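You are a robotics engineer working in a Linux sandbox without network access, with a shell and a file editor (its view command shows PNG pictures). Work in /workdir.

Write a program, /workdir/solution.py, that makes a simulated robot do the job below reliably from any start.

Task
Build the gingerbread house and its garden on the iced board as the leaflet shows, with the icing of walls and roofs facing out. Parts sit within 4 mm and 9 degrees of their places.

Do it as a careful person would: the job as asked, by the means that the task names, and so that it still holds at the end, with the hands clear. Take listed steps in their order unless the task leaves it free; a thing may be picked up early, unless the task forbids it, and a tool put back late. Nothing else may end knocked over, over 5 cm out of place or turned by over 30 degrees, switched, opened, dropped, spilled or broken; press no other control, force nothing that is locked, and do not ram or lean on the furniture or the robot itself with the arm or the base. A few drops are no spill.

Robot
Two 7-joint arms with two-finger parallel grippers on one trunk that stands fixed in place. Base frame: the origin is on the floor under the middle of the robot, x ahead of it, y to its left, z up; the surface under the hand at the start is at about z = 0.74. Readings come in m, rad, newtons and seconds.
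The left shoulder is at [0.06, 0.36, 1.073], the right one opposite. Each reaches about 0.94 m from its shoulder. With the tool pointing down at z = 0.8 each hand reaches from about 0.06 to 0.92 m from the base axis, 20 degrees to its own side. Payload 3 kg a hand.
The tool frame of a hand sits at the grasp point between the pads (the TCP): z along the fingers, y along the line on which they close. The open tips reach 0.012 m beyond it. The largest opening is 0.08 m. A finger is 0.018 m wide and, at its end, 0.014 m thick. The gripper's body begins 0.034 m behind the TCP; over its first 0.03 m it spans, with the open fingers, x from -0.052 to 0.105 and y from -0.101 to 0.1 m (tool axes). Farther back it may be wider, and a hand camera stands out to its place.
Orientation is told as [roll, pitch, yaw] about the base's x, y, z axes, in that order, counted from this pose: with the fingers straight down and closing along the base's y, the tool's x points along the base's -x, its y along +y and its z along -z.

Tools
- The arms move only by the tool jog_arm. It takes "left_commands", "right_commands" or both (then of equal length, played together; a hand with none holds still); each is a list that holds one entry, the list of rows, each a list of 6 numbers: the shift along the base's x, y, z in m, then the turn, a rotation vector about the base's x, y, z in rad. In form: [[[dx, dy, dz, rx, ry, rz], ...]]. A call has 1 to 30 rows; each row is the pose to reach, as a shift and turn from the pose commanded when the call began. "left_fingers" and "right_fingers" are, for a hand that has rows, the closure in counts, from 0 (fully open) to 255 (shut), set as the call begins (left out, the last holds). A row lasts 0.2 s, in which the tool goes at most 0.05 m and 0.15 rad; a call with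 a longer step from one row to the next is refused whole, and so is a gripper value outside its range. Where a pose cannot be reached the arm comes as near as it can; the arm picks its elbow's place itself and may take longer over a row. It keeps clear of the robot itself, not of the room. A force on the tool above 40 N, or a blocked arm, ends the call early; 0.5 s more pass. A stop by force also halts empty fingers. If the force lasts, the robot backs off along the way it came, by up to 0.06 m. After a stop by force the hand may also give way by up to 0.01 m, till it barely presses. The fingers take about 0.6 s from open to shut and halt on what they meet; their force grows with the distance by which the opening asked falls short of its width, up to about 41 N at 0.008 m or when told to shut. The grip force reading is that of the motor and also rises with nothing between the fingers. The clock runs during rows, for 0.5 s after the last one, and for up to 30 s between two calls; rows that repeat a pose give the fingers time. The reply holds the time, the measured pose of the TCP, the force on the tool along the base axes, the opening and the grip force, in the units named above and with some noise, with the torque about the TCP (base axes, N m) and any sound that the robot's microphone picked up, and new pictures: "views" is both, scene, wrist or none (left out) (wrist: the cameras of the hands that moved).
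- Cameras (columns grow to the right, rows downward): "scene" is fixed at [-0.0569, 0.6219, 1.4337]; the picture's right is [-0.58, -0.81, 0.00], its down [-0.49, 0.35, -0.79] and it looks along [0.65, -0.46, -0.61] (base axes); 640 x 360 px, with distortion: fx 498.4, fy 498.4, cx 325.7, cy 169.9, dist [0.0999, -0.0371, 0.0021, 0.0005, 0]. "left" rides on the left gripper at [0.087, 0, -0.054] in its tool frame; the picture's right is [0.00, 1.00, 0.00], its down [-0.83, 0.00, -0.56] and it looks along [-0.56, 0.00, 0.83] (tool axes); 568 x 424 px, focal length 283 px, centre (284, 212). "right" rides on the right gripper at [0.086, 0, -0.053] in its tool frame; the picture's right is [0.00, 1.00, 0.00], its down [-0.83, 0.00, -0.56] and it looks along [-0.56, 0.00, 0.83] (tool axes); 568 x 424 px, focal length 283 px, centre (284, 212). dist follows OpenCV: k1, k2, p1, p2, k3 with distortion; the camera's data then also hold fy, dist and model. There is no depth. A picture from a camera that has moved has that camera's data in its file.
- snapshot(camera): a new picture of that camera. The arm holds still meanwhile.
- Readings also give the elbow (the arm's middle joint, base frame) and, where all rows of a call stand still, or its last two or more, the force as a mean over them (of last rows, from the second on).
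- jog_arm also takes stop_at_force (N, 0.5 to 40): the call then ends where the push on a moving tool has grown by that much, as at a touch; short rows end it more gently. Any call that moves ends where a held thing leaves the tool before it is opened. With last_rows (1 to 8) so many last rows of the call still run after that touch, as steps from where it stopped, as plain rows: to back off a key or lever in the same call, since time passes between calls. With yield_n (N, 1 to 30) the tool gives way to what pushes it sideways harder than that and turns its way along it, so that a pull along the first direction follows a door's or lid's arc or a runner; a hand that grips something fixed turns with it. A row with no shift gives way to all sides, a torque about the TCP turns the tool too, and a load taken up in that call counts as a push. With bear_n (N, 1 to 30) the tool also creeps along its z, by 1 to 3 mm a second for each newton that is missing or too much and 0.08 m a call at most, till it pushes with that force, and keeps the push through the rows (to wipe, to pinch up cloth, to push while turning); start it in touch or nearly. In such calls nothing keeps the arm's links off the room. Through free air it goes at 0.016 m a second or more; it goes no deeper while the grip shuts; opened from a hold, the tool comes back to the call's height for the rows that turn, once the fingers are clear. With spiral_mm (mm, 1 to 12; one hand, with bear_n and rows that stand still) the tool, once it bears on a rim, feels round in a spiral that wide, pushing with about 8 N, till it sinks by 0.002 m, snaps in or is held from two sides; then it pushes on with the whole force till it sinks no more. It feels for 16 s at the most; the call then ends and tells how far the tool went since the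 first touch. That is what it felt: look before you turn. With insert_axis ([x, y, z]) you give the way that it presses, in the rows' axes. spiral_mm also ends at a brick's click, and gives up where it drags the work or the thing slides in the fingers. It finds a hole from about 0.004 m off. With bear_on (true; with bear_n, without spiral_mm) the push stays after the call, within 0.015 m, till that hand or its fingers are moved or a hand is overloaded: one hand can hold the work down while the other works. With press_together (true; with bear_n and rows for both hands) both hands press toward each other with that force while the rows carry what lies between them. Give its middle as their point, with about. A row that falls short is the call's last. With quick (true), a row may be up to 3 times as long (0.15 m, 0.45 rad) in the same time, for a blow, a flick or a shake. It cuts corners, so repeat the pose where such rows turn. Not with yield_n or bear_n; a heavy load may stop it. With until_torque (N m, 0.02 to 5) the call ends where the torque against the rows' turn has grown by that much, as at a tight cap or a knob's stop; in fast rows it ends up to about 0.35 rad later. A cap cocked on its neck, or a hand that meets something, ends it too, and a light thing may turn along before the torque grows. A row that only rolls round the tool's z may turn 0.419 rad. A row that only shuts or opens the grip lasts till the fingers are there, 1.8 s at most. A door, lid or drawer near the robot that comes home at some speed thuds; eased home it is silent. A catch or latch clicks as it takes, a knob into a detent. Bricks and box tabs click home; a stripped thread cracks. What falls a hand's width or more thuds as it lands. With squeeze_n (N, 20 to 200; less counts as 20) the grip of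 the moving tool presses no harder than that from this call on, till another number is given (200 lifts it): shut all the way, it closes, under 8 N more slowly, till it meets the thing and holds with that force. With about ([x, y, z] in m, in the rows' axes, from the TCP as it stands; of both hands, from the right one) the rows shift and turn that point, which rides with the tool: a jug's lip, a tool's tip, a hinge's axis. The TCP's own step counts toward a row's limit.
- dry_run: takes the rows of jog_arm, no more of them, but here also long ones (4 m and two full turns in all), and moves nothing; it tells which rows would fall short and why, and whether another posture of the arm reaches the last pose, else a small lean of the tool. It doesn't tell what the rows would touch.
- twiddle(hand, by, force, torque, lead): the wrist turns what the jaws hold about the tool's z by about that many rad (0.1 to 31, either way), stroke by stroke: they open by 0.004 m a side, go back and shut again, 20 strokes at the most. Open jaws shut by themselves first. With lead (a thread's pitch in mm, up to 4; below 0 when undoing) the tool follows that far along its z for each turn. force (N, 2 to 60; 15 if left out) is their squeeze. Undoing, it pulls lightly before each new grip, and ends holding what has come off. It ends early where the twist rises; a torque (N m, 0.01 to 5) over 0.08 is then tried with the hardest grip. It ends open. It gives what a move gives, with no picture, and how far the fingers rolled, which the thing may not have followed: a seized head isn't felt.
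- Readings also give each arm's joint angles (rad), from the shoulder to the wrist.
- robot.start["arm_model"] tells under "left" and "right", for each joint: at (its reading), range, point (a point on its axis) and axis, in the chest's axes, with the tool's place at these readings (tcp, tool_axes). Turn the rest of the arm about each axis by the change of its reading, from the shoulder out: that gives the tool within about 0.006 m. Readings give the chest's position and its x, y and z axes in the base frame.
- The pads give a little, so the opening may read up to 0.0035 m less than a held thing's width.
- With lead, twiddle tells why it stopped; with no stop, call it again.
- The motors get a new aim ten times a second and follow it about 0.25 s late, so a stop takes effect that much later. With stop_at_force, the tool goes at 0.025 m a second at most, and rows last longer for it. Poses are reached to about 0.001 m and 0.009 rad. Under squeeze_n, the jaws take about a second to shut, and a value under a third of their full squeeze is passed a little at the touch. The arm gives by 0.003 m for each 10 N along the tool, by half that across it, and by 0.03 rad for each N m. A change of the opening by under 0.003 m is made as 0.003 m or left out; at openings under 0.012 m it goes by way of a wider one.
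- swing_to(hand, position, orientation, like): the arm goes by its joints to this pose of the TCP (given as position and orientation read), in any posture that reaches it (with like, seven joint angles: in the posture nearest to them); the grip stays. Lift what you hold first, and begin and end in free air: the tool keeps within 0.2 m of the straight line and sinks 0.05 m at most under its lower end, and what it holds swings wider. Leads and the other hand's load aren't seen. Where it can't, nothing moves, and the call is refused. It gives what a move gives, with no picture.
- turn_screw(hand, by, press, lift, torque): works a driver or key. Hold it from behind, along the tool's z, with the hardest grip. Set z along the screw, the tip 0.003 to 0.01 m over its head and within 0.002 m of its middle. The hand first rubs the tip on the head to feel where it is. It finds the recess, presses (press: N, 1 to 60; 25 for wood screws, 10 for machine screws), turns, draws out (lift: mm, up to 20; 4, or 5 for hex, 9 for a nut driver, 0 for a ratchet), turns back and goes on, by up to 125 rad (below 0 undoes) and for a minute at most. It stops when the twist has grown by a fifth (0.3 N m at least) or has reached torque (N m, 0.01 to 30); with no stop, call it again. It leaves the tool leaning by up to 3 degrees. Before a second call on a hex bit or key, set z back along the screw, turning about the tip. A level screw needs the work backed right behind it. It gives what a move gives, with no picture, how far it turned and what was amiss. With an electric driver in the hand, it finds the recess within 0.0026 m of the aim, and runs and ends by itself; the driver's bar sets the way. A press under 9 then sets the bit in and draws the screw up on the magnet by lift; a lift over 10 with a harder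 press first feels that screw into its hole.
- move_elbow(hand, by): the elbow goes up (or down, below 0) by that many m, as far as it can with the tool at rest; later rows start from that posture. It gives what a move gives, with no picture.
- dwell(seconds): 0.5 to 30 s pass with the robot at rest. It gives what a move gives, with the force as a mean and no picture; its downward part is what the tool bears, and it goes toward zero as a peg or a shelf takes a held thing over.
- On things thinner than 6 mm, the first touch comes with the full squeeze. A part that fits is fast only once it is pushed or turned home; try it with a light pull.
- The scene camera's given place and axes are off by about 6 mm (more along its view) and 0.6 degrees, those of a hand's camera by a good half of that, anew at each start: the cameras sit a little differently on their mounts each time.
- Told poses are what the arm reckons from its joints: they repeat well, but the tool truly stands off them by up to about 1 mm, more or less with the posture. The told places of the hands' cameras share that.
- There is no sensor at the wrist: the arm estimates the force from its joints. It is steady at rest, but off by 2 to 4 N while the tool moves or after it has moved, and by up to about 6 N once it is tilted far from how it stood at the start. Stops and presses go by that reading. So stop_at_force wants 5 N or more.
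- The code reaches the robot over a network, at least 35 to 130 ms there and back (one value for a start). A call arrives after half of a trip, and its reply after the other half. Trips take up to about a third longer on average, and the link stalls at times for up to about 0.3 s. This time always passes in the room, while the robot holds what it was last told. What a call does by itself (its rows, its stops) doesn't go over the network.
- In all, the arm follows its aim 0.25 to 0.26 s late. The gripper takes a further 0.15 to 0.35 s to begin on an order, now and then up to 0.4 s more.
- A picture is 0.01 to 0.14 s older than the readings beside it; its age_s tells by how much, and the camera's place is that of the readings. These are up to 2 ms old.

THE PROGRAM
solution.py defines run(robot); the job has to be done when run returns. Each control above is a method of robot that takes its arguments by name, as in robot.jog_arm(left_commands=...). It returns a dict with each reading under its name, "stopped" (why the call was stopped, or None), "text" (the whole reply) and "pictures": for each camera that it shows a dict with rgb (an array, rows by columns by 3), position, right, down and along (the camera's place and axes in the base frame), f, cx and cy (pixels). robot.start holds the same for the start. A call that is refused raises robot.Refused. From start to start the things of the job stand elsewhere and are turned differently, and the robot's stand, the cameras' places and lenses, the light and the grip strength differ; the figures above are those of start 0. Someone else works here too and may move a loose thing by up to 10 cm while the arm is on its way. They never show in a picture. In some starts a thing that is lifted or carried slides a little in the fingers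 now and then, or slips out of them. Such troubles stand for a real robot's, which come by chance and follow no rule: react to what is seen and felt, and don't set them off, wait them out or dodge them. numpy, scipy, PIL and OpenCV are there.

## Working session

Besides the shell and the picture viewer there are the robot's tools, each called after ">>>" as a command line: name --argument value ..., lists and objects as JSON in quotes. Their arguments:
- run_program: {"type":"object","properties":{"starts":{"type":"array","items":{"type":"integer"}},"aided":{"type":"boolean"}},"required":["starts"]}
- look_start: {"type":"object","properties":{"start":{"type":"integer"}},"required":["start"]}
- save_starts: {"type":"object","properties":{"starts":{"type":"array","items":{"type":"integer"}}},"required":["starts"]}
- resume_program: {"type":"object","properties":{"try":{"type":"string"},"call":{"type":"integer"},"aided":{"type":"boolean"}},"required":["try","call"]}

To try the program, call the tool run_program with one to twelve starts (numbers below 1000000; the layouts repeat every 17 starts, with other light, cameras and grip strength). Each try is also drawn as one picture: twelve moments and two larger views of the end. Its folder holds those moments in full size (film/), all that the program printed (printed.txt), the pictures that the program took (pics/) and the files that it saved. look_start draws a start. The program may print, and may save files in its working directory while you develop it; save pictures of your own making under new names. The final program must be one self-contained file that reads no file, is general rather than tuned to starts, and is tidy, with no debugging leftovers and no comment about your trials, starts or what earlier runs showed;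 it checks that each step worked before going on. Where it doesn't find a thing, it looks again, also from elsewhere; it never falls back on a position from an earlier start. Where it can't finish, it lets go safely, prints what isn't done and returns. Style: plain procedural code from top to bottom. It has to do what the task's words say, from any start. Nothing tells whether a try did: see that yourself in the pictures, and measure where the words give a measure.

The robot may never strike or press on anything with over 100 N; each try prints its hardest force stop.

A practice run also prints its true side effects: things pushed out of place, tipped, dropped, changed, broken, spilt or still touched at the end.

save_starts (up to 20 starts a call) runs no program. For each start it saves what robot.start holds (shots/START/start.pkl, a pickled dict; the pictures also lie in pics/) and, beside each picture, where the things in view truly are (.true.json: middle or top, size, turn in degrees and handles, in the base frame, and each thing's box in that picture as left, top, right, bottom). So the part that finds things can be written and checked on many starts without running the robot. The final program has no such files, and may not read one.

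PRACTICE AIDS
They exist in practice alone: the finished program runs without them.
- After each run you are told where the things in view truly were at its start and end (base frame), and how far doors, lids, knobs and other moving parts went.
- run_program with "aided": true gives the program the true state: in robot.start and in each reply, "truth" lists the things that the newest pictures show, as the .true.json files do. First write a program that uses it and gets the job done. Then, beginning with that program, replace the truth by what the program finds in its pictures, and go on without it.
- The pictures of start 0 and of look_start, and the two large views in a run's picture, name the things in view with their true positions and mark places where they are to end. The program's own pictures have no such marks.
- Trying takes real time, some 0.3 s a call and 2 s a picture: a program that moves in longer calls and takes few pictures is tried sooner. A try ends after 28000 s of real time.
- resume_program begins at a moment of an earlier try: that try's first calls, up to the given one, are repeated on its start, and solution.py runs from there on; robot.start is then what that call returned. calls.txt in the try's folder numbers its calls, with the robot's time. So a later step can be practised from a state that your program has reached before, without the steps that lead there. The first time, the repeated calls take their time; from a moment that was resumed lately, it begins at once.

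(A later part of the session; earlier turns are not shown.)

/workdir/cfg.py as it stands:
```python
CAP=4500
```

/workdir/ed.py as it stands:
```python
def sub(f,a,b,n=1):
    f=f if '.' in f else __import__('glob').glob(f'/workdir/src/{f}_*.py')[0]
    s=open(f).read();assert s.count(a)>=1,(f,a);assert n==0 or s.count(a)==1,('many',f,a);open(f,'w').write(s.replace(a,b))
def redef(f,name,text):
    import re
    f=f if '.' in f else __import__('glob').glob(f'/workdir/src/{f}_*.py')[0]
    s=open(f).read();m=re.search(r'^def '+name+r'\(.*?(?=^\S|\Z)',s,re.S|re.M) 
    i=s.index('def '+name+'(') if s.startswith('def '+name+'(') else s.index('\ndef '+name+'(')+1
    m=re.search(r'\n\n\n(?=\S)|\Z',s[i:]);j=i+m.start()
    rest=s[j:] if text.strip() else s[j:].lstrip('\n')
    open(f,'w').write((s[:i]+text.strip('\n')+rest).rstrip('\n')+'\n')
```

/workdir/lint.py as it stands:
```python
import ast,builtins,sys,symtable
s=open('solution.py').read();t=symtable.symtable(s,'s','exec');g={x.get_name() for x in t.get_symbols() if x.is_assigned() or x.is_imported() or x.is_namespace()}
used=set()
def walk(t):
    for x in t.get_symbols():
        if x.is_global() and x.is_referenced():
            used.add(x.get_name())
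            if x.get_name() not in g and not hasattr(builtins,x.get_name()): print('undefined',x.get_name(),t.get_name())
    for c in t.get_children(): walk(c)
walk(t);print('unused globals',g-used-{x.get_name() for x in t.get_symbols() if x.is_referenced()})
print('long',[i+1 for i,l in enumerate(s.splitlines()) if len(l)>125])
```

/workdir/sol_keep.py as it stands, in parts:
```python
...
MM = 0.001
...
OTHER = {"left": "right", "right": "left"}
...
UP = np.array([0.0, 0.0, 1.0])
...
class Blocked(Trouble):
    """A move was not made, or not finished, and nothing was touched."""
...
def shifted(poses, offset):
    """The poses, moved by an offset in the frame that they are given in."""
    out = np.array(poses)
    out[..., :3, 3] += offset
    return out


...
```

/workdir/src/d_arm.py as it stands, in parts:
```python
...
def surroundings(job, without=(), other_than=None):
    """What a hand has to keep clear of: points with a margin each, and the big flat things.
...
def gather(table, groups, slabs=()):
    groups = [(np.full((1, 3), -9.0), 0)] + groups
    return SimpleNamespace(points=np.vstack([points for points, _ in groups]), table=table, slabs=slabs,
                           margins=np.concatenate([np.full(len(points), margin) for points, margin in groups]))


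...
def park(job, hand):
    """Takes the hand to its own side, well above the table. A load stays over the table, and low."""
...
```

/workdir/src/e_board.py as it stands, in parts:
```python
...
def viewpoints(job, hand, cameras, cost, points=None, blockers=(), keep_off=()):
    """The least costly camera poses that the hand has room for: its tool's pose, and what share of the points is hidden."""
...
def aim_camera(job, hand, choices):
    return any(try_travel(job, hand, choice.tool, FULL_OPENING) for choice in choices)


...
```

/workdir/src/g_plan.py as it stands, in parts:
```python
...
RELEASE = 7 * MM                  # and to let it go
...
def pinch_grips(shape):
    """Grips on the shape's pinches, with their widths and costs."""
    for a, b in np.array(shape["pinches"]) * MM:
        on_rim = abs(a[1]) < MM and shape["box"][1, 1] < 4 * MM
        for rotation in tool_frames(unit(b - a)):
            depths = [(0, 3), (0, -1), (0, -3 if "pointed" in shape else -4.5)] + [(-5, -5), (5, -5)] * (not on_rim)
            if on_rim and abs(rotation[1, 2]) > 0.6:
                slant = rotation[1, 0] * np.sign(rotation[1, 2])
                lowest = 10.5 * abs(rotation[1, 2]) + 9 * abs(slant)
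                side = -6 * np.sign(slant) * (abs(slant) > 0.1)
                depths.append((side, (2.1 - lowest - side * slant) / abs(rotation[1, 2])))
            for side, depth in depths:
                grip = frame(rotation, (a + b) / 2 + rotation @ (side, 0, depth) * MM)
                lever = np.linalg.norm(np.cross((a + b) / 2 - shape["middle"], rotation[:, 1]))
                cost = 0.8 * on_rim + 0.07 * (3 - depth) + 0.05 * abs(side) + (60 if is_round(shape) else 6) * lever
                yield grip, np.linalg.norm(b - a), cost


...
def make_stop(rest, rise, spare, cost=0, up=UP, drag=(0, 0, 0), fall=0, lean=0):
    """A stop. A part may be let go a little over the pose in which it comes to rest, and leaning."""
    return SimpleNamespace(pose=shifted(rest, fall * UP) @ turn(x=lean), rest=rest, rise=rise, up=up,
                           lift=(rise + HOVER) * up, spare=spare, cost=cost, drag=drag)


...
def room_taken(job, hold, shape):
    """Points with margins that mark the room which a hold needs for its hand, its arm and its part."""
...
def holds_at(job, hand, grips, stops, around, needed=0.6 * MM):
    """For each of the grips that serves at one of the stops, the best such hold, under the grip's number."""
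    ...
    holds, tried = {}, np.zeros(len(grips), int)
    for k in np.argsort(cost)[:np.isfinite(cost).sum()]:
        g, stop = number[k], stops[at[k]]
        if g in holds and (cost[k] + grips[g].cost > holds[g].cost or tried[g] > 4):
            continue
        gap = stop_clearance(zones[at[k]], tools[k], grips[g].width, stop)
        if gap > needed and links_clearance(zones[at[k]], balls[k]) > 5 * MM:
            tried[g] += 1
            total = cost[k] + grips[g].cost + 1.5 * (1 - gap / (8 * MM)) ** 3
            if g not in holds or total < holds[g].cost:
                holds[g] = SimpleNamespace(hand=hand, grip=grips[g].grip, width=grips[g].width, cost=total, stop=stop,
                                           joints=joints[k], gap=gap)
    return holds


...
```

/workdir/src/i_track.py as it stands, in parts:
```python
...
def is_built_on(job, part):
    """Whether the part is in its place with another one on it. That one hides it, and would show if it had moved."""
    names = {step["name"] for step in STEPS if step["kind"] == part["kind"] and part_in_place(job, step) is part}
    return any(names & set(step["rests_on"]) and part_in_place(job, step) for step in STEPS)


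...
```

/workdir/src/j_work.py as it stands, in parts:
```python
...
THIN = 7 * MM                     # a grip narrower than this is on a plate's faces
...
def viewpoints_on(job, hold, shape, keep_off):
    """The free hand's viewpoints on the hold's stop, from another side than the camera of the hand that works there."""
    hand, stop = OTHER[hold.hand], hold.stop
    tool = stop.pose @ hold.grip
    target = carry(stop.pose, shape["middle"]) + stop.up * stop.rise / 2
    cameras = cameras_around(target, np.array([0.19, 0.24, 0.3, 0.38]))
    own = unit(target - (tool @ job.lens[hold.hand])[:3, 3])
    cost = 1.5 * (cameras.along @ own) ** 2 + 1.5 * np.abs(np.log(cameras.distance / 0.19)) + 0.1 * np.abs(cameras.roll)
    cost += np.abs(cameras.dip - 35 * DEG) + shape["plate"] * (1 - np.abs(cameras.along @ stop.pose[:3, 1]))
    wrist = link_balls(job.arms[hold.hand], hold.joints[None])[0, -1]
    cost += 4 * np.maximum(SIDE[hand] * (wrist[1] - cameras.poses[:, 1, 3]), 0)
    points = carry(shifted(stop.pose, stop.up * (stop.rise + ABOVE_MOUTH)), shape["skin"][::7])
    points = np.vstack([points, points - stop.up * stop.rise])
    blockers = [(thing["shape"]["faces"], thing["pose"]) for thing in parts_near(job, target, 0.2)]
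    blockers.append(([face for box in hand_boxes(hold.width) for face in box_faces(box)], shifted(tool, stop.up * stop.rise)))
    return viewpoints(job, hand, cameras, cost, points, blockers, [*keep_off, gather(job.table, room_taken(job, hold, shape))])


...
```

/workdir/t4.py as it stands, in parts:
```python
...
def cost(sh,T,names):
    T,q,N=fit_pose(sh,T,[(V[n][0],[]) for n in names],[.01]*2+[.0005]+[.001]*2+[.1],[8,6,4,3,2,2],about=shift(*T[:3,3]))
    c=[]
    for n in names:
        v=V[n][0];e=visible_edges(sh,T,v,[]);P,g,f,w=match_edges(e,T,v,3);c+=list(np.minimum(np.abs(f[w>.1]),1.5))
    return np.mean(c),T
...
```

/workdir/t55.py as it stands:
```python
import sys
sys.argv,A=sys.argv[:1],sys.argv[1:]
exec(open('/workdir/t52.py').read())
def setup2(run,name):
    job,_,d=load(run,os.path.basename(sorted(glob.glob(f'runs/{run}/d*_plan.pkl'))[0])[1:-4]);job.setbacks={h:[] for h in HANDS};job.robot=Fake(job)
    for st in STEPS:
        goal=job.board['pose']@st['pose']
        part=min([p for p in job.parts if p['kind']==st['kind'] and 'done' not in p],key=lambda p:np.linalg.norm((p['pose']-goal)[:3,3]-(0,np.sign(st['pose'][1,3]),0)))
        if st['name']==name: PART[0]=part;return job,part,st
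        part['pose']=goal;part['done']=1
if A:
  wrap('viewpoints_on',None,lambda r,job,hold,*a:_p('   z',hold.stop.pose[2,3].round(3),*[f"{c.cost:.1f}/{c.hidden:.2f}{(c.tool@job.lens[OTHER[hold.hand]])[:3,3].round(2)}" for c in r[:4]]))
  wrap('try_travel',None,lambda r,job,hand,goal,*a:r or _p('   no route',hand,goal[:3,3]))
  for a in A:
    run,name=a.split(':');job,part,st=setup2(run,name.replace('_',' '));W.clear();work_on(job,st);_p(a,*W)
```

```bash
cd /workdir && export OMP_NUM_THREADS=1 OPENBLAS_NUM_THREADS=1; cat > e13.py <<'E'
from ed import *
redef('j','watch','''
def places_to_show(job, part, hold):
    """The hold itself and then, for a plate held by its faces, the same grip at some heights over its stop."""
    yield hold
    for height in (0.05, 0.09, 0.13) if hold.width < THIN else ():
        above = make_stop(shifted(hold.stop.pose, height * UP), 0, RELEASE)
        yield from holds_at(job, hold.hand, [hold], [above], surroundings(job, [part]), 2 * MM).values()


def watch(job, part, hold, before=()):
    """Aims the free hand's camera at the hold's stop, or over it if the part would be hidden there.

    While other holds come before that one, the hand rather waits than takes a poor viewpoint."""
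    hand, shape, poor = OTHER[hold.hand], part["shape"], []
    keep_off = [gather(job.table, room_taken(job, each, shape)) for each in (hold, *before)]
    for shown in places_to_show(job, part, hold):
        choices = viewpoints_on(job, shown, shape, keep_off)
        poor = poor or choices
        if aim_camera(job, hand, [each for each in choices if each.hidden < (0.6 if hold.width < THIN else 0.85)]):
            break
    else:
        shown = not before and aim_camera(job, hand, poor) and hold
    job.watching = shown and SimpleNamespace(hand=hand, aim=job.aim[hand], pose=hold.stop.pose,
                                             shown=None if shown is hold else shown.stop.pose)
    if not (job.watching or park(job, hand)):
        raise Blocked(f"the {hand} hand cannot make way")
''')
sub('j','''    return viewpoints(job, hand, cameras, cost, points, blockers, [*keep_off, gather(job.table, room_taken(job, hold, shape))])''',
'''    own_room = gather(job.table, room_taken(job, hold, shape))
    return viewpoints(job, hand, cameras, cost, points, blockers, [own_room, *keep_off])''')
sub('g','''(0, -3 if "pointed" in shape else -4.5)] + [(-5, -5), (5, -5)] * (not on_rim)''','''(0, -4.5)] + [(0, -3)] * ("pointed" in shape) + [(-5, -5), (5, -5)] * (not on_rim)''')
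sub('g','''                yield grip, np.linalg.norm(b - a), cost''','''                yield grip, np.linalg.norm(b - a), cost + 0.4 * ("pointed" in shape and depth < -4)''')
E
python e13.py && python t55.py 020_start125:door 014_start9:door 020_start125:left_fence 014_start9:left_fence 020_start119:short_fir_tip | grep -v "^   z"; (SHOW="short fir tip" python t52.py 020_start125 020_start129 019_start134 > o1 2>&1 &  SHOW="short fir tip" python t52.py 020_start119 019_start124 014_start9 > o2 2>&1; wait); cat o1 o2
```

```text
   no route right [0.42  0.314 0.878]
020_start125:door l w6 p[ 7  0 45] z[-0.01 -0.71 -0.71] c1.1 g8.0 s0.0 > l w6 p[ 7  0 45] z[ 0.58  0.41 -0.71] c3.0 g2.8 s1.0 r[ 0.84 -0.04  0.97] hid0.51 up0.09
   no route right [0.524 0.314 0.852]
   no route right [0.47  0.368 0.879]
014_start9:door l w6 p[-7  0 45] z[ 0.01 -0.71 -0.71] c1.0 g8.0 s0.0 > l w6 p[-7  0 45] z[ 0.58  0.41 -0.71] c2.0 g2.8 s0.0 r[0.85 0.05 1.22] hid0.49 up0.13
020_start125:left_fence l w6 p[ 0  0 28] z[ 0. -0. -1.] c0.2 g8.0 s0.0 > l w6 p[ 0  0 28] z[ 0. -0. -1.] c0.4 g6.5 s0.0 r[0.31 0.17 0.88] hid0.41
014_start9:left_fence l w6 p[ 0  0 28] z[ 0.  0. -1.] c0.2 g8.0 s0.0 > l w6 p[ 0  0 28] z[ 0.  0. -1.] c0.3 g6.5 s0.0 r[0.38 0.15 0.88] hid0.38
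020_start119:short_fir_tip r w32 p[ 0 -1 49] z[ 0.26  0.   -0.97] c2.2 g8.0 s0.0 > r w32 p[ 0 -1 49] z[ 0.    0.26 -0.97] c3.4 g0.6 s0.0 l[0.48 0.12 0.97] hid0.32
   short fir tip r w32 p[ 0  0 48] z[-0.  0. -1.] c1.3 g8.0 s0.0 > r w32 p[ 0  0 48] z[ 0. -0. -1.] c1.3 g6.3 s0.0 l[0.89 0.22 0.97] hid0.34 5s
020_start125 l6(g5) r6(g7) l6(g8) l6(g8) l6(g3)+hid0.5up9 l21(g6) l21(g8)+hid0.6 l6(g4) l27(g8) l6(g8) r6(g8) l37(g8) r32(g6) r17(g5)+hid0.6 r17(g3) l17(g6) r17(g4) l6(g7)+NOWATCH r6(g8) 138s
   short fir tip r w32 p[ 0  0 48] z[-0.  0. -1.] c1.3 g8.0 s0.0 > r w32 p[ 0  0 48] z[ 0. -0. -1.] c1.3 g6.3 s0.0 l[0.79 0.08 0.97] hid0.34 4s
020_start129 l6(g8) r6(g8) r6(g8) l6(g8) r6>rest(g8)+NOWATCH+hid0.6+l6(g6)+hid0.5up5+hid0.5up5 l21(g7) l21(g8)+hid0.6 r6(g4) l23(g7) l6(g8) r6(g8) l37(g8) r32(g6) l17(g4) l17(g4)+hid0.6 l17(g5) r17(g4) r6(g7) r6(g6) 167s
   short fir tip r w32 p[ 0  0 48] z[ 0. -0. -1.] c1.9 g8.0 s0.0 > r w32 p[ 0  0 48] z[ 0.  0. -1.] c2.0 g6.3 s0.0 l[0.63 0.22 0.97] hid0.39 5s
019_start134 l6(g5) r6(g5) r6>rest(g8)+l6(g8) l6(g8) l6(g6)+hid0.3up9 l21(g8) r21(g8) l6(g4) l27(g4) l6(g8) r6(g8) l37(g8) r32(g6) l17(g2)+hid0.8 r17(g3)+hid0.7 l17(g5) r17(g6) l6(g6) r6(g7) 119s
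   short fir tip r w32 p[ 0 -1 47] z[ 0.26  0.   -0.97] c1.7 g8.0 s0.0 > r w32 p[ 0 -1 47] z[ 0.    0.26 -0.97] c2.9 g0.6 s0.0 l[0.84 0.12 0.97] hid0.30 6s
020_start119 l6(g8) r6(g5) r6(g8) l6(g8) l6(g5)+hid0.4up9 l21(g6) l21(g8) l6(g4) l23(g4) l6(g8) r6(g8) l37(g8) r32(g1) l17(g4) r17(g3) r17(g6) l17(g4) r6(g8) r6(g8) 146s
   short fir tip r w32 p[ 0  0 48] z[-0.  0. -1.] c1.3 g8.0 s0.0 > r w32 p[ 0  0 48] z[ 0. -0. -1.] c1.3 g6.3 s0.0 l[0.85 0.07 0.98] hid0.34 4s
019_start124 l6(g5) r6(g5) r6(g8) l6(g8) r6>rest(g8)+l6(g6)+hid0.5up5+hid0.3up9 l21(g7) l21(g8) l6(g4) l27(g8) l6(g8) r6(g8) l37(g8) r32(g6) l17(g4) l17(g4)+hid0.6 l17(g5)+hid0.7 r17(g4) r6(g7) r6(g8) 142s
   short fir tip r w41 p[ 0 -2 31] z[ 0.42  0.   -0.91] c2.2 g8.0 s0.6 > r w41 p[ 0 -2 31] z[ 0.    0.5  -0.87] c2.6 g6.6 s0.0 l[0.65 0.28 1.02] hid0.22 5s
014_start9 l6(g5) l6(g5) r6>rest(g8)+l6(g8)+NOWATCH l6(g8) l6(g3)+hid0.5up13 l21(g8) l21(g8)+hid0.8 l6(g4) l26(g6)+hid0.8 l6(g8) r6(g8) l37(g8) r41(g7) r17(g3) l17(g4)+hid0.8 r17(g4) r17(g4) l6(g6)+NOWATCH r6(g7) 148s
```

```bash
cd /workdir && export OMP_NUM_THREADS=1 OPENBLAS_NUM_THREADS=1; python - <<'E'
from ed import *
sub('g','''            total = cost[k] + grips[g].cost + 1.5 * (1 - gap / (8 * MM)) ** 3''','''            total = cost[k] + grips[g].cost + 1.5 * (1 - gap / (8 * MM)) ** 3 + 1.5 * max(1 - gap / (2.5 * MM), 0)''')
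E
python t55.py 020_start119:short_fir_tip | grep -v "^   z"; python build.py cfg.py tail_log.py; python lint.py
```

```text
020_start119:short_fir_tip r w41 p[ 0  1 31] z[-0.36 -0.   -0.93] c2.4 g8.0 s1.1 > r w41 p[ 0  1 31] z[ 0.    0.5  -0.87] c3.6 g6.6 s1.0 l[0.55 0.13 1.02] hid0.22
2890 lines
unused globals {'json', 'CAP'}
long [915, 983, 1384, 1410, 1433, 1858, 1930, 1967, 2021, 2045, 2092, 2119, 2288, 2797, 2798, 2804, 2815, 2830, 2834, 2835, 2840, 2845, 2848, 2855, 2856, 2858, 2863, 2864, 2865, 2866, 2867, 2886, 2890]
```

>>> run_program --starts '[120,123,125,127,129,130]' --aided true

```text
start 120: the program ran to its end; ended at 2007 s after 938 calls; force stops 0; side effects: none; picture: runs/023_start120/film.png
truly, at the start (base frame, m): gingerbread side wall middle [0.78, 0.245, 0.781], turned -90.0 degrees; gingerbread side wall middle [0.78, -0.245, 0.781], turned -90.0 degrees; gingerbread door gable middle [0.855, 0.245, 0.796], turned -90.0 degrees; gingerbread window gable middle [0.855, -0.245, 0.796], turned -90.0 degrees; gingerbread roof middle [0.606, 0.279, 0.75], turned 33.0 degrees; gingerbread roof middle [0.531, -0.151, 0.75], turned 1.0 degrees; gingerbread ridge middle [0.71, 0.245, 0.763], turned -90.0 degrees; gingerbread chimney middle [0.649, 0.402, 0.76], turned -22.0 degrees; gingerbread door middle [0.64, -0.41, 0.769], turned -90.0 degrees; tall fir foot middle [0.78, 0.385, 0.788], turned -90.0 degrees; tall fir tip middle [0.855, 0.385, 0.79], turned -90.0 degrees; short fir foot middle [0.78, -0.385, 0.776], turned -90.0 degrees; short fir tip middle [0.855, -0.385, 0.777], turned -90.0 degrees; gingerbread fence middle [0.71, -0.22, 0.764], turned -90.0 degrees; gingerbread fence middle [0.71, -0.33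, 0.764], turned -90.0 degrees; gumdrop middle [0.667, 0.182, 0.752], turned 169.0 degrees
truly, at the end (base frame, m): gingerbread side wall middle [0.761, 0.033, 0.791], turned -179.0 degrees; gingerbread side wall middle [0.76, -0.033, 0.791], turned 0.0 degrees; gingerbread door gable middle [0.717, 0.0, 0.814], turned -90.0 degrees; gingerbread window gable middle [0.803, 0.001, 0.814], turned 90.0 degrees; gingerbread roof middle [0.761, 0.037, 0.848], turned -90.0 degrees; gingerbread roof middle [0.759, -0.035, 0.848], turned 90.0 degrees; gingerbread ridge middle [0.76, 0.0, 0.865], turned 0.0 degrees; gingerbread chimney middle [0.759, 0.0, 0.89], turned 90.0 degrees; gingerbread door middle [0.693, 0.005, 0.778], turned -145.0 degrees; tall fir foot middle [0.76, 0.108, 0.798], turned -90.0 degrees; tall fir tip middle [0.76, 0.107, 0.808], turned 0.0 degrees; short fir foot middle [0.76, -0.108, 0.786], turned -89.0 degrees; short fir tip middle [0.76, -0.107, 0.795], turned 1.0 degrees; gingerbread fence middle [0.63, 0.093, 0.774], turned -90.0 degrees; gingerbread fence middle [0.63, -0.093, 0.774], turned -90.0 degrees; gumdrop middle [0.663, 0.03, 0.766], turned -84.0 degrees
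the door slipped out of the right hand
the door slipped out of the left hand
the yellow gumdrop has slid too far in the right hand
the right hand finds no way
The house and its garden are built.
938 calls 3042s real 962s cpu 788MB

start 123: the program ran to its end; ended at 1307 s after 686 calls; force stops 1, the hardest at 40 N; side effects: none; picture: runs/023_start123/film.png
truly, at the start (base frame, m): gingerbread side wall middle [0.73, 0.345, 0.781], turned -90.0 degrees; gingerbread side wall middle [0.73, -0.145, 0.781], turned -90.0 degrees; gingerbread door gable middle [0.805, 0.345, 0.796], turned -90.0 degrees; gingerbread window gable middle [0.805, -0.145, 0.796], turned -90.0 degrees; gingerbread roof middle [0.557, 0.586, 0.75], turned 120.0 degrees; gingerbread roof middle [0.545, -0.143, 0.75], turned 120.0 degrees; gingerbread ridge middle [0.66, 0.345, 0.763], turned -90.0 degrees; gingerbread chimney middle [0.595, 0.355, 0.76], turned 165.0 degrees; gingerbread door middle [0.59, -0.31, 0.769], turned -90.0 degrees; tall fir foot middle [0.73, 0.485, 0.788], turned -90.0 degrees; tall fir tip middle [0.805, 0.485, 0.79], turned -90.0 degrees; short fir foot middle [0.73, -0.285, 0.776], turned -90.0 degrees; short fir tip middle [0.805, -0.285, 0.777], turned -90.0 degrees; gingerbread fence middle [0.66, -0.12, 0.764], turned -90.0 degrees; gingerbread fence middle [0.66, -0.23, 0.764], turned -90.0 degrees; gumdrop middle [0.535, 0.284, 0.752], turned -78.0 degrees
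truly, at the end (base frame, m): gingerbread side wall middle [0.71, 0.132, 0.791], turned 180.0 degrees; gingerbread side wall middle [0.709, 0.066, 0.791], turned 0.0 degrees; gingerbread door gable middle [0.667, 0.099, 0.814], turned -90.0 degrees; gingerbread window gable middle [0.753, 0.099, 0.814], turned 90.0 degrees; gingerbread roof middle [0.711, 0.063, 0.848], turned -90.0 degrees; gingerbread roof middle [0.71, 0.135, 0.848], turned 90.0 degrees; gingerbread ridge middle [0.71, 0.099, 0.865], turned 0.0 degrees; gingerbread chimney middle [0.71, 0.1, 0.89], turned 90.0 degrees; gingerbread door middle [0.643, 0.105, 0.779], turned 35.0 degrees; tall fir foot middle [0.711, 0.208, 0.798], turned -90.0 degrees; tall fir tip middle [0.711, 0.209, 0.808], turned 0.0 degrees; short fir foot middle [0.71, -0.008, 0.786], turned -90.0 degrees; short fir tip middle [0.71, -0.007, 0.795], turned 0.0 degrees; gingerbread fence middle [0.58, 0.193, 0.774], turned -90.0 degrees; gingerbread fence middle [0.58, 0.008, 0.774], turned -90.0 degrees; gumdrop middle [0.612, 0.13, 0.766], turned -100.0 degrees
The house and its garden are built.
686 calls 1797s real 291s cpu 616MB

start 125: the program ran to its end; ended at 1715 s after 930 calls; force stops 0; side effects: none; picture: runs/023_start125/film.png
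truly, at the start (base frame, m): gingerbread side wall middle [0.73, 0.395, 0.781], turned -90.0 degrees; gingerbread side wall middle [0.73, -0.095, 0.781], turned -90.0 degrees; gingerbread door gable middle [0.805, 0.395, 0.796], turned -90.0 degrees; gingerbread window gable middle [0.805, -0.095, 0.796], turned -90.0 degrees; gingerbread roof middle [0.531, 0.428, 0.75], turned -172.0 degrees; gingerbread roof middle [0.53, -0.09, 0.75], turned 34.0 degrees; gingerbread ridge middle [0.66, 0.395, 0.763], turned -90.0 degrees; gingerbread chimney middle [0.535, 0.534, 0.76], turned -123.0 degrees; gingerbread door middle [0.59, -0.26, 0.769], turned -90.0 degrees; tall fir foot middle [0.73, 0.535, 0.788], turned -90.0 degrees; tall fir tip middle [0.805, 0.535, 0.79], turned -90.0 degrees; short fir foot middle [0.73, -0.235, 0.776], turned -90.0 degrees; short fir tip middle [0.805, -0.235, 0.777], turned -90.0 degrees; gingerbread fence middle [0.66, -0.07, 0.764], turned -90.0 degrees; gingerbread fence middle [0.66, -0.18, 0.764], turned -90.0 degrees; gumdrop middle [0.506, 0.252, 0.752], turned -47.0 degrees
truly, at the end (base frame, m): gingerbread side wall middle [0.71, 0.183, 0.791], turned -179.0 degrees; gingerbread side wall middle [0.71, 0.117, 0.791], turned 1.0 degrees; gingerbread door gable middle [0.667, 0.15, 0.814], turned -90.0 degrees; gingerbread window gable middle [0.753, 0.151, 0.814], turned 90.0 degrees; gingerbread roof middle [0.707, 0.187, 0.848], turned 90.0 degrees; gingerbread roof middle [0.709, 0.114, 0.848], turned 90.0 degrees; gingerbread ridge middle [0.71, 0.15, 0.865], turned 0.0 degrees; gingerbread chimney middle [0.709, 0.15, 0.89], turned -89.0 degrees; gingerbread door middle [0.643, 0.155, 0.779], turned 35.0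 degrees; tall fir foot middle [0.71, 0.258, 0.798], turned -90.0 degrees; tall fir tip middle [0.711, 0.259, 0.808], turned 0.0 degrees; short fir foot middle [0.71, 0.042, 0.786], turned -90.0 degrees; short fir tip middle [0.71, 0.042, 0.795], turned 0.0 degrees; gingerbread fence middle [0.58, 0.242, 0.774], turned -90.0 degrees; gingerbread fence middle [0.58, 0.057, 0.774], turned -90.0 degrees; gumdrop middle [0.613, 0.179, 0.766], turned -45.0 degrees
the window gable is stuck: out of reach
the yellow gumdrop has slid too far in the left hand
the yellow gumdrop has slid too far in the left hand
the yellow gumdrop is not seen where it was
The house and its garden are built.
930 calls 2320s real 347s cpu 617MB

start 127: the program ran to its end; ended at 1815 s after 888 calls; force stops 1, the hardest at 40 N; side effects: none; picture: runs/023_start127/film.png
truly, at the start (base frame, m): gingerbread side wall middle [0.68, 0.295, 0.781], turned -90.0 degrees; gingerbread side wall middle [0.68, -0.195, 0.781], turned -90.0 degrees; gingerbread door gable middle [0.755, 0.295, 0.796], turned -90.0 degrees; gingerbread window gable middle [0.755, -0.195, 0.796], turned -90.0 degrees; gingerbread roof middle [0.506, 0.313, 0.75], turned 98.0 degrees; gingerbread roof middle [0.517, -0.238, 0.75], turned 16.0 degrees; gingerbread ridge middle [0.61, 0.295, 0.763], turned -90.0 degrees; gingerbread chimney middle [0.578, 0.496, 0.76], turned 37.0 degrees; gingerbread door middle [0.54, -0.36, 0.769], turned -90.0 degrees; tall fir foot middle [0.68, 0.435, 0.788], turned -90.0 degrees; tall fir tip middle [0.755, 0.435, 0.79], turned -90.0 degrees; short fir foot middle [0.68, -0.335, 0.776], turned -90.0 degrees; short fir tip middle [0.755, -0.335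, 0.777], turned -90.0 degrees; gingerbread fence middle [0.61, -0.17, 0.764], turned -90.0 degrees; gingerbread fence middle [0.61, -0.28, 0.764], turned -90.0 degrees; gumdrop middle [0.62, 0.439, 0.752], turned 90.0 degrees
truly, at the end (base frame, m): gingerbread side wall middle [0.66, 0.083, 0.791], turned 180.0 degrees; gingerbread side wall middle [0.66, 0.017, 0.791], turned 0.0 degrees; gingerbread door gable middle [0.617, 0.051, 0.814], turned -90.0 degrees; gingerbread window gable middle [0.703, 0.051, 0.814], turned 90.0 degrees; gingerbread roof middle [0.659, 0.087, 0.848], turned 90.0 degrees; gingerbread roof middle [0.661, 0.015, 0.848], turned -90.0 degrees; gingerbread ridge middle [0.66, 0.05, 0.865], turned 0.0 degrees; gingerbread chimney middle [0.66, 0.05, 0.89], turned 90.0 degrees; gingerbread door middle [0.474, 0.403, 0.743], turned 119.0 degrees; tall fir foot middle [0.66, 0.159, 0.798], turned -90.0 degrees; tall fir tip middle [0.66, 0.159, 0.808], turned 0.0 degrees; short fir foot middle [0.66, -0.058, 0.786], turned -90.0 degrees; short fir tip middle [0.66, -0.058, 0.795], turned 0.0 degrees; gingerbread fence middle [0.53, 0.143, 0.774], turned -90.0 degrees; gingerbread fence middle [0.53, -0.043, 0.774], turned -90.0 degrees; gumdrop middle [0.562, 0.08, 0.766], turned -122.0 degrees
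the door slipped out of the left hand
the right hand finds no way
the right hand finds no way
the right hand finds no way
the right hand finds no way
the right hand finds no way
the right hand finds no way
the right hand finds no way
the right hand finds no way
the right hand finds no way
the right hand finds no way
the right hand finds no way
the right hand finds no way
Not done: door
888 calls 4326s real 2373s cpu 800MB

start 129: the program ran to its end; ended at 1745 s after 940 calls; force stops 0; side effects: none; picture: runs/023_start129/film.png
truly, at the start (base frame, m): gingerbread side wall middle [0.63, 0.245, 0.781], turned -90.0 degrees; gingerbread side wall middle [0.63, -0.245, 0.781], turned -90.0 degrees; gingerbread door gable middle [0.705, 0.245, 0.796], turned -90.0 degrees; gingerbread window gable middle [0.705, -0.245, 0.796], turned -90.0 degrees; gingerbread roof middle [0.401, 0.235, 0.75], turned -6.0 degrees; gingerbread roof middle [0.445, -0.286, 0.75], turned -1.0 degrees; gingerbread ridge middle [0.56, 0.245, 0.763], turned -90.0 degrees; gingerbread chimney middle [0.493, 0.386, 0.76], turned 21.0 degrees; gingerbread door middle [0.49, -0.41, 0.769], turned -90.0 degrees; tall fir foot middle [0.63, 0.385, 0.788], turned -90.0 degrees; tall fir tip middle [0.705, 0.385, 0.79], turned -90.0 degrees; short fir foot middle [0.63, -0.385, 0.776], turned -90.0 degrees; short fir tip middle [0.705, -0.385, 0.777], turned -90.0 degrees; gingerbread fence middle [0.56, -0.22, 0.764], turned -90.0 degrees; gingerbread fence middle [0.56, -0.33, 0.764], turned -90.0 degrees; gumdrop middle [0.416, 0.35, 0.752], turned -137.0 degrees
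truly, at the end (base frame, m): gingerbread side wall middle [0.61, 0.032, 0.791], turned 180.0 degrees; gingerbread side wall middle [0.609, -0.034, 0.791], turned 0.0 degrees; gingerbread door gable middle [0.567, -0.001, 0.814], turned -90.0 degrees; gingerbread window gable middle [0.653, 0.0, 0.814], turned 90.0 degrees; gingerbread roof middle [0.609, 0.035, 0.848], turned -90.0 degrees; gingerbread roof middle [0.611, -0.037, 0.848], turned -90.0 degrees; gingerbread ridge middle [0.611, -0.001, 0.865], turned 0.0 degrees; gingerbread chimney middle [0.61, -0.001, 0.89], turned -90.0 degrees; gingerbread door middle [0.543, 0.005, 0.779], turned -145.0 degrees; tall fir foot middle [0.61, 0.109, 0.798], turned -90.0 degrees; tall fir tip middle [0.611, 0.109, 0.808], turned 0.0 degrees; short fir foot middle [0.61, -0.107, 0.786], turned -90.0 degrees; short fir tip middle [0.609, -0.107, 0.795], turned 180.0 degrees; gingerbread fence middle [0.48, 0.093, 0.774], turned -90.0 degrees; gingerbread fence middle [0.48, -0.092, 0.774], turned -90.0 degrees; gumdrop middle [0.512, 0.03, 0.766], turned 70.0 degrees
the chimney is not seen where it was
the short fir tip is not seen well in the right hand
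the fence slipped out of the right hand
The house and its garden are built.
940 calls 2337s real 332s cpu 413MB

start 130: the program ran to its end; ended at 1426 s after 782 calls; force stops 0; side effects: none; picture: runs/023_start130/film.png
truly, at the start (base frame, m): gingerbread side wall middle [0.78, 0.295, 0.781], turned -90.0 degrees; gingerbread side wall middle [0.78, -0.195, 0.781], turned -90.0 degrees; gingerbread door gable middle [0.855, 0.295, 0.796], turned -90.0 degrees; gingerbread window gable middle [0.855, -0.195, 0.796], turned -90.0 degrees; gingerbread roof middle [0.61, 0.293, 0.75], turned -162.0 degrees; gingerbread roof middle [0.58, -0.191, 0.75], turned -16.0 degrees; gingerbread ridge middle [0.71, 0.295, 0.763], turned -90.0 degrees; gingerbread chimney middle [0.533, 0.193, 0.76], turned 167.0 degrees; gingerbread door middle [0.64, -0.36, 0.769], turned -90.0 degrees; tall fir foot middle [0.78, 0.435, 0.788], turned -90.0 degrees; tall fir tip middle [0.855, 0.435, 0.79], turned -90.0 degrees; short fir foot middle [0.78, -0.335, 0.776], turned -90.0 degrees; short fir tip middle [0.855, -0.335, 0.777], turned -90.0 degrees; gingerbread fence middle [0.71, -0.17, 0.764], turned -90.0 degrees; gingerbread fence middle [0.71, -0.28, 0.764], turned -90.0 degrees; gumdrop middle [0.731, 0.413, 0.752], turned 145.0 degrees
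truly, at the end (base frame, m): gingerbread side wall middle [0.759, 0.083, 0.791], turned 180.0 degrees; gingerbread side wall middle [0.759, 0.017, 0.791], turned 0.0 degrees; gingerbread door gable middle [0.716, 0.05, 0.814], turned -90.0 degrees; gingerbread window gable middle [0.803, 0.05, 0.814], turned 90.0 degrees; gingerbread roof middle [0.758, 0.086, 0.848], turned 90.0 degrees; gingerbread roof middle [0.758, 0.014, 0.848], turned 90.0 degrees; gingerbread ridge middle [0.76, 0.049, 0.865], turned 0.0 degrees; gingerbread chimney middle [0.76, 0.049, 0.89], turned -90.0 degrees; gingerbread door middle [0.693, 0.054, 0.779], turned 35.0 degrees; tall fir foot middle [0.76, 0.157, 0.798], turned -90.0 degrees; tall fir tip middle [0.761, 0.158, 0.808], turned 179.0 degrees; short fir foot middle [0.76, -0.058, 0.786], turned -90.0 degrees; short fir tip middle [0.76, -0.058, 0.795], turned 1.0 degrees; gingerbread fence middle [0.63, 0.144, 0.774], turned -90.0 degrees; gingerbread fence middle [0.63, -0.043, 0.774], turned -90.0 degrees; gumdrop middle [0.661, 0.02, 0.766], turned -81.0 degrees
the tall fir foot is not seen where it was
the right hand finds no way
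The house and its garden are built.
782 calls 1968s real 301s cpu 426MB
```

```bash
cd /workdir && ls && wc -l src/*.py && cat lg.sh
```

```text
bak
build.py
cfg.py
dev.py
e1.py
e10.py
e11.py
e12.py
e13.py
e2.py
e3.py
e4.py
e5.py
e6.py
e7.py
e8.py
e9.py
ed.py
found0.pkl
found14.pkl
found3.pkl
found7.pkl
found9.pkl
geo.py
kd.py
ks.py
lg.sh
lib0.py
lint.py
m1.py
m2.py
m3.py
m4.py
o1
o1.txt
o2
o2.txt
pics
rev_014_start0.pkl
rev_018_start104.pkl
runs
shots
sol_keep.py
solution.py
src
start0
t1.py
t10.py
t11.py
t12.py
t2.py
t20.py
t21.pkl
t21.py
t22.py
t23.py
t24.py
t25.py
t26.py
t27.py
t28.py
t29.py
t3.py
t30.py
t31.py
t32.py
t33.py
t34.py
t35.py
t36.py
t37.py
t38.py
t4.py
t40.py
t41.py
t42.py
t43.py
t44.py
t45.py
t46.py
t47.py
t48.py
t49.py
t5.py
t50.py
t51.py
t52.py
t53.py
t54.py
t55.py
t6.py
t7.py
t8.py
t9.py
t_cal.py
t_col.py
tail_log.py
tail_survey.py
tt.py
v1.py
v2.py
x_crush.py
x_dry.py
   290 src/a_geometry.py
   161 src/b_kit.py
   208 src/c_vision.py
   402 src/d_arm.py
   209 src/e_board.py
   286 src/f_search.py
   405 src/g_plan.py
   121 src/h_corner.py
   160 src/i_track.py
   336 src/j_work.py
   186 src/z_main.py
  2764 total
#!/bin/bash
# lg.sh run from to
awk -v a=${2:-0} -v b=${3:-99999} '{n=substr($1,2)+0; if(n>=a&&n<=b)print}' runs/$1/log.txt | sed -E 's/\[ +/[/g; s/ +\]/]/g; s/  +/ /g; s/stopped in row ([0-9]+) \([a-z]+ hand\): the force on the tool/r\1/; s/-0\. /0 /g; s/ yaw(-?[0-9]+)\.0/ y\1/' | cut -c1-${4:-170}
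```

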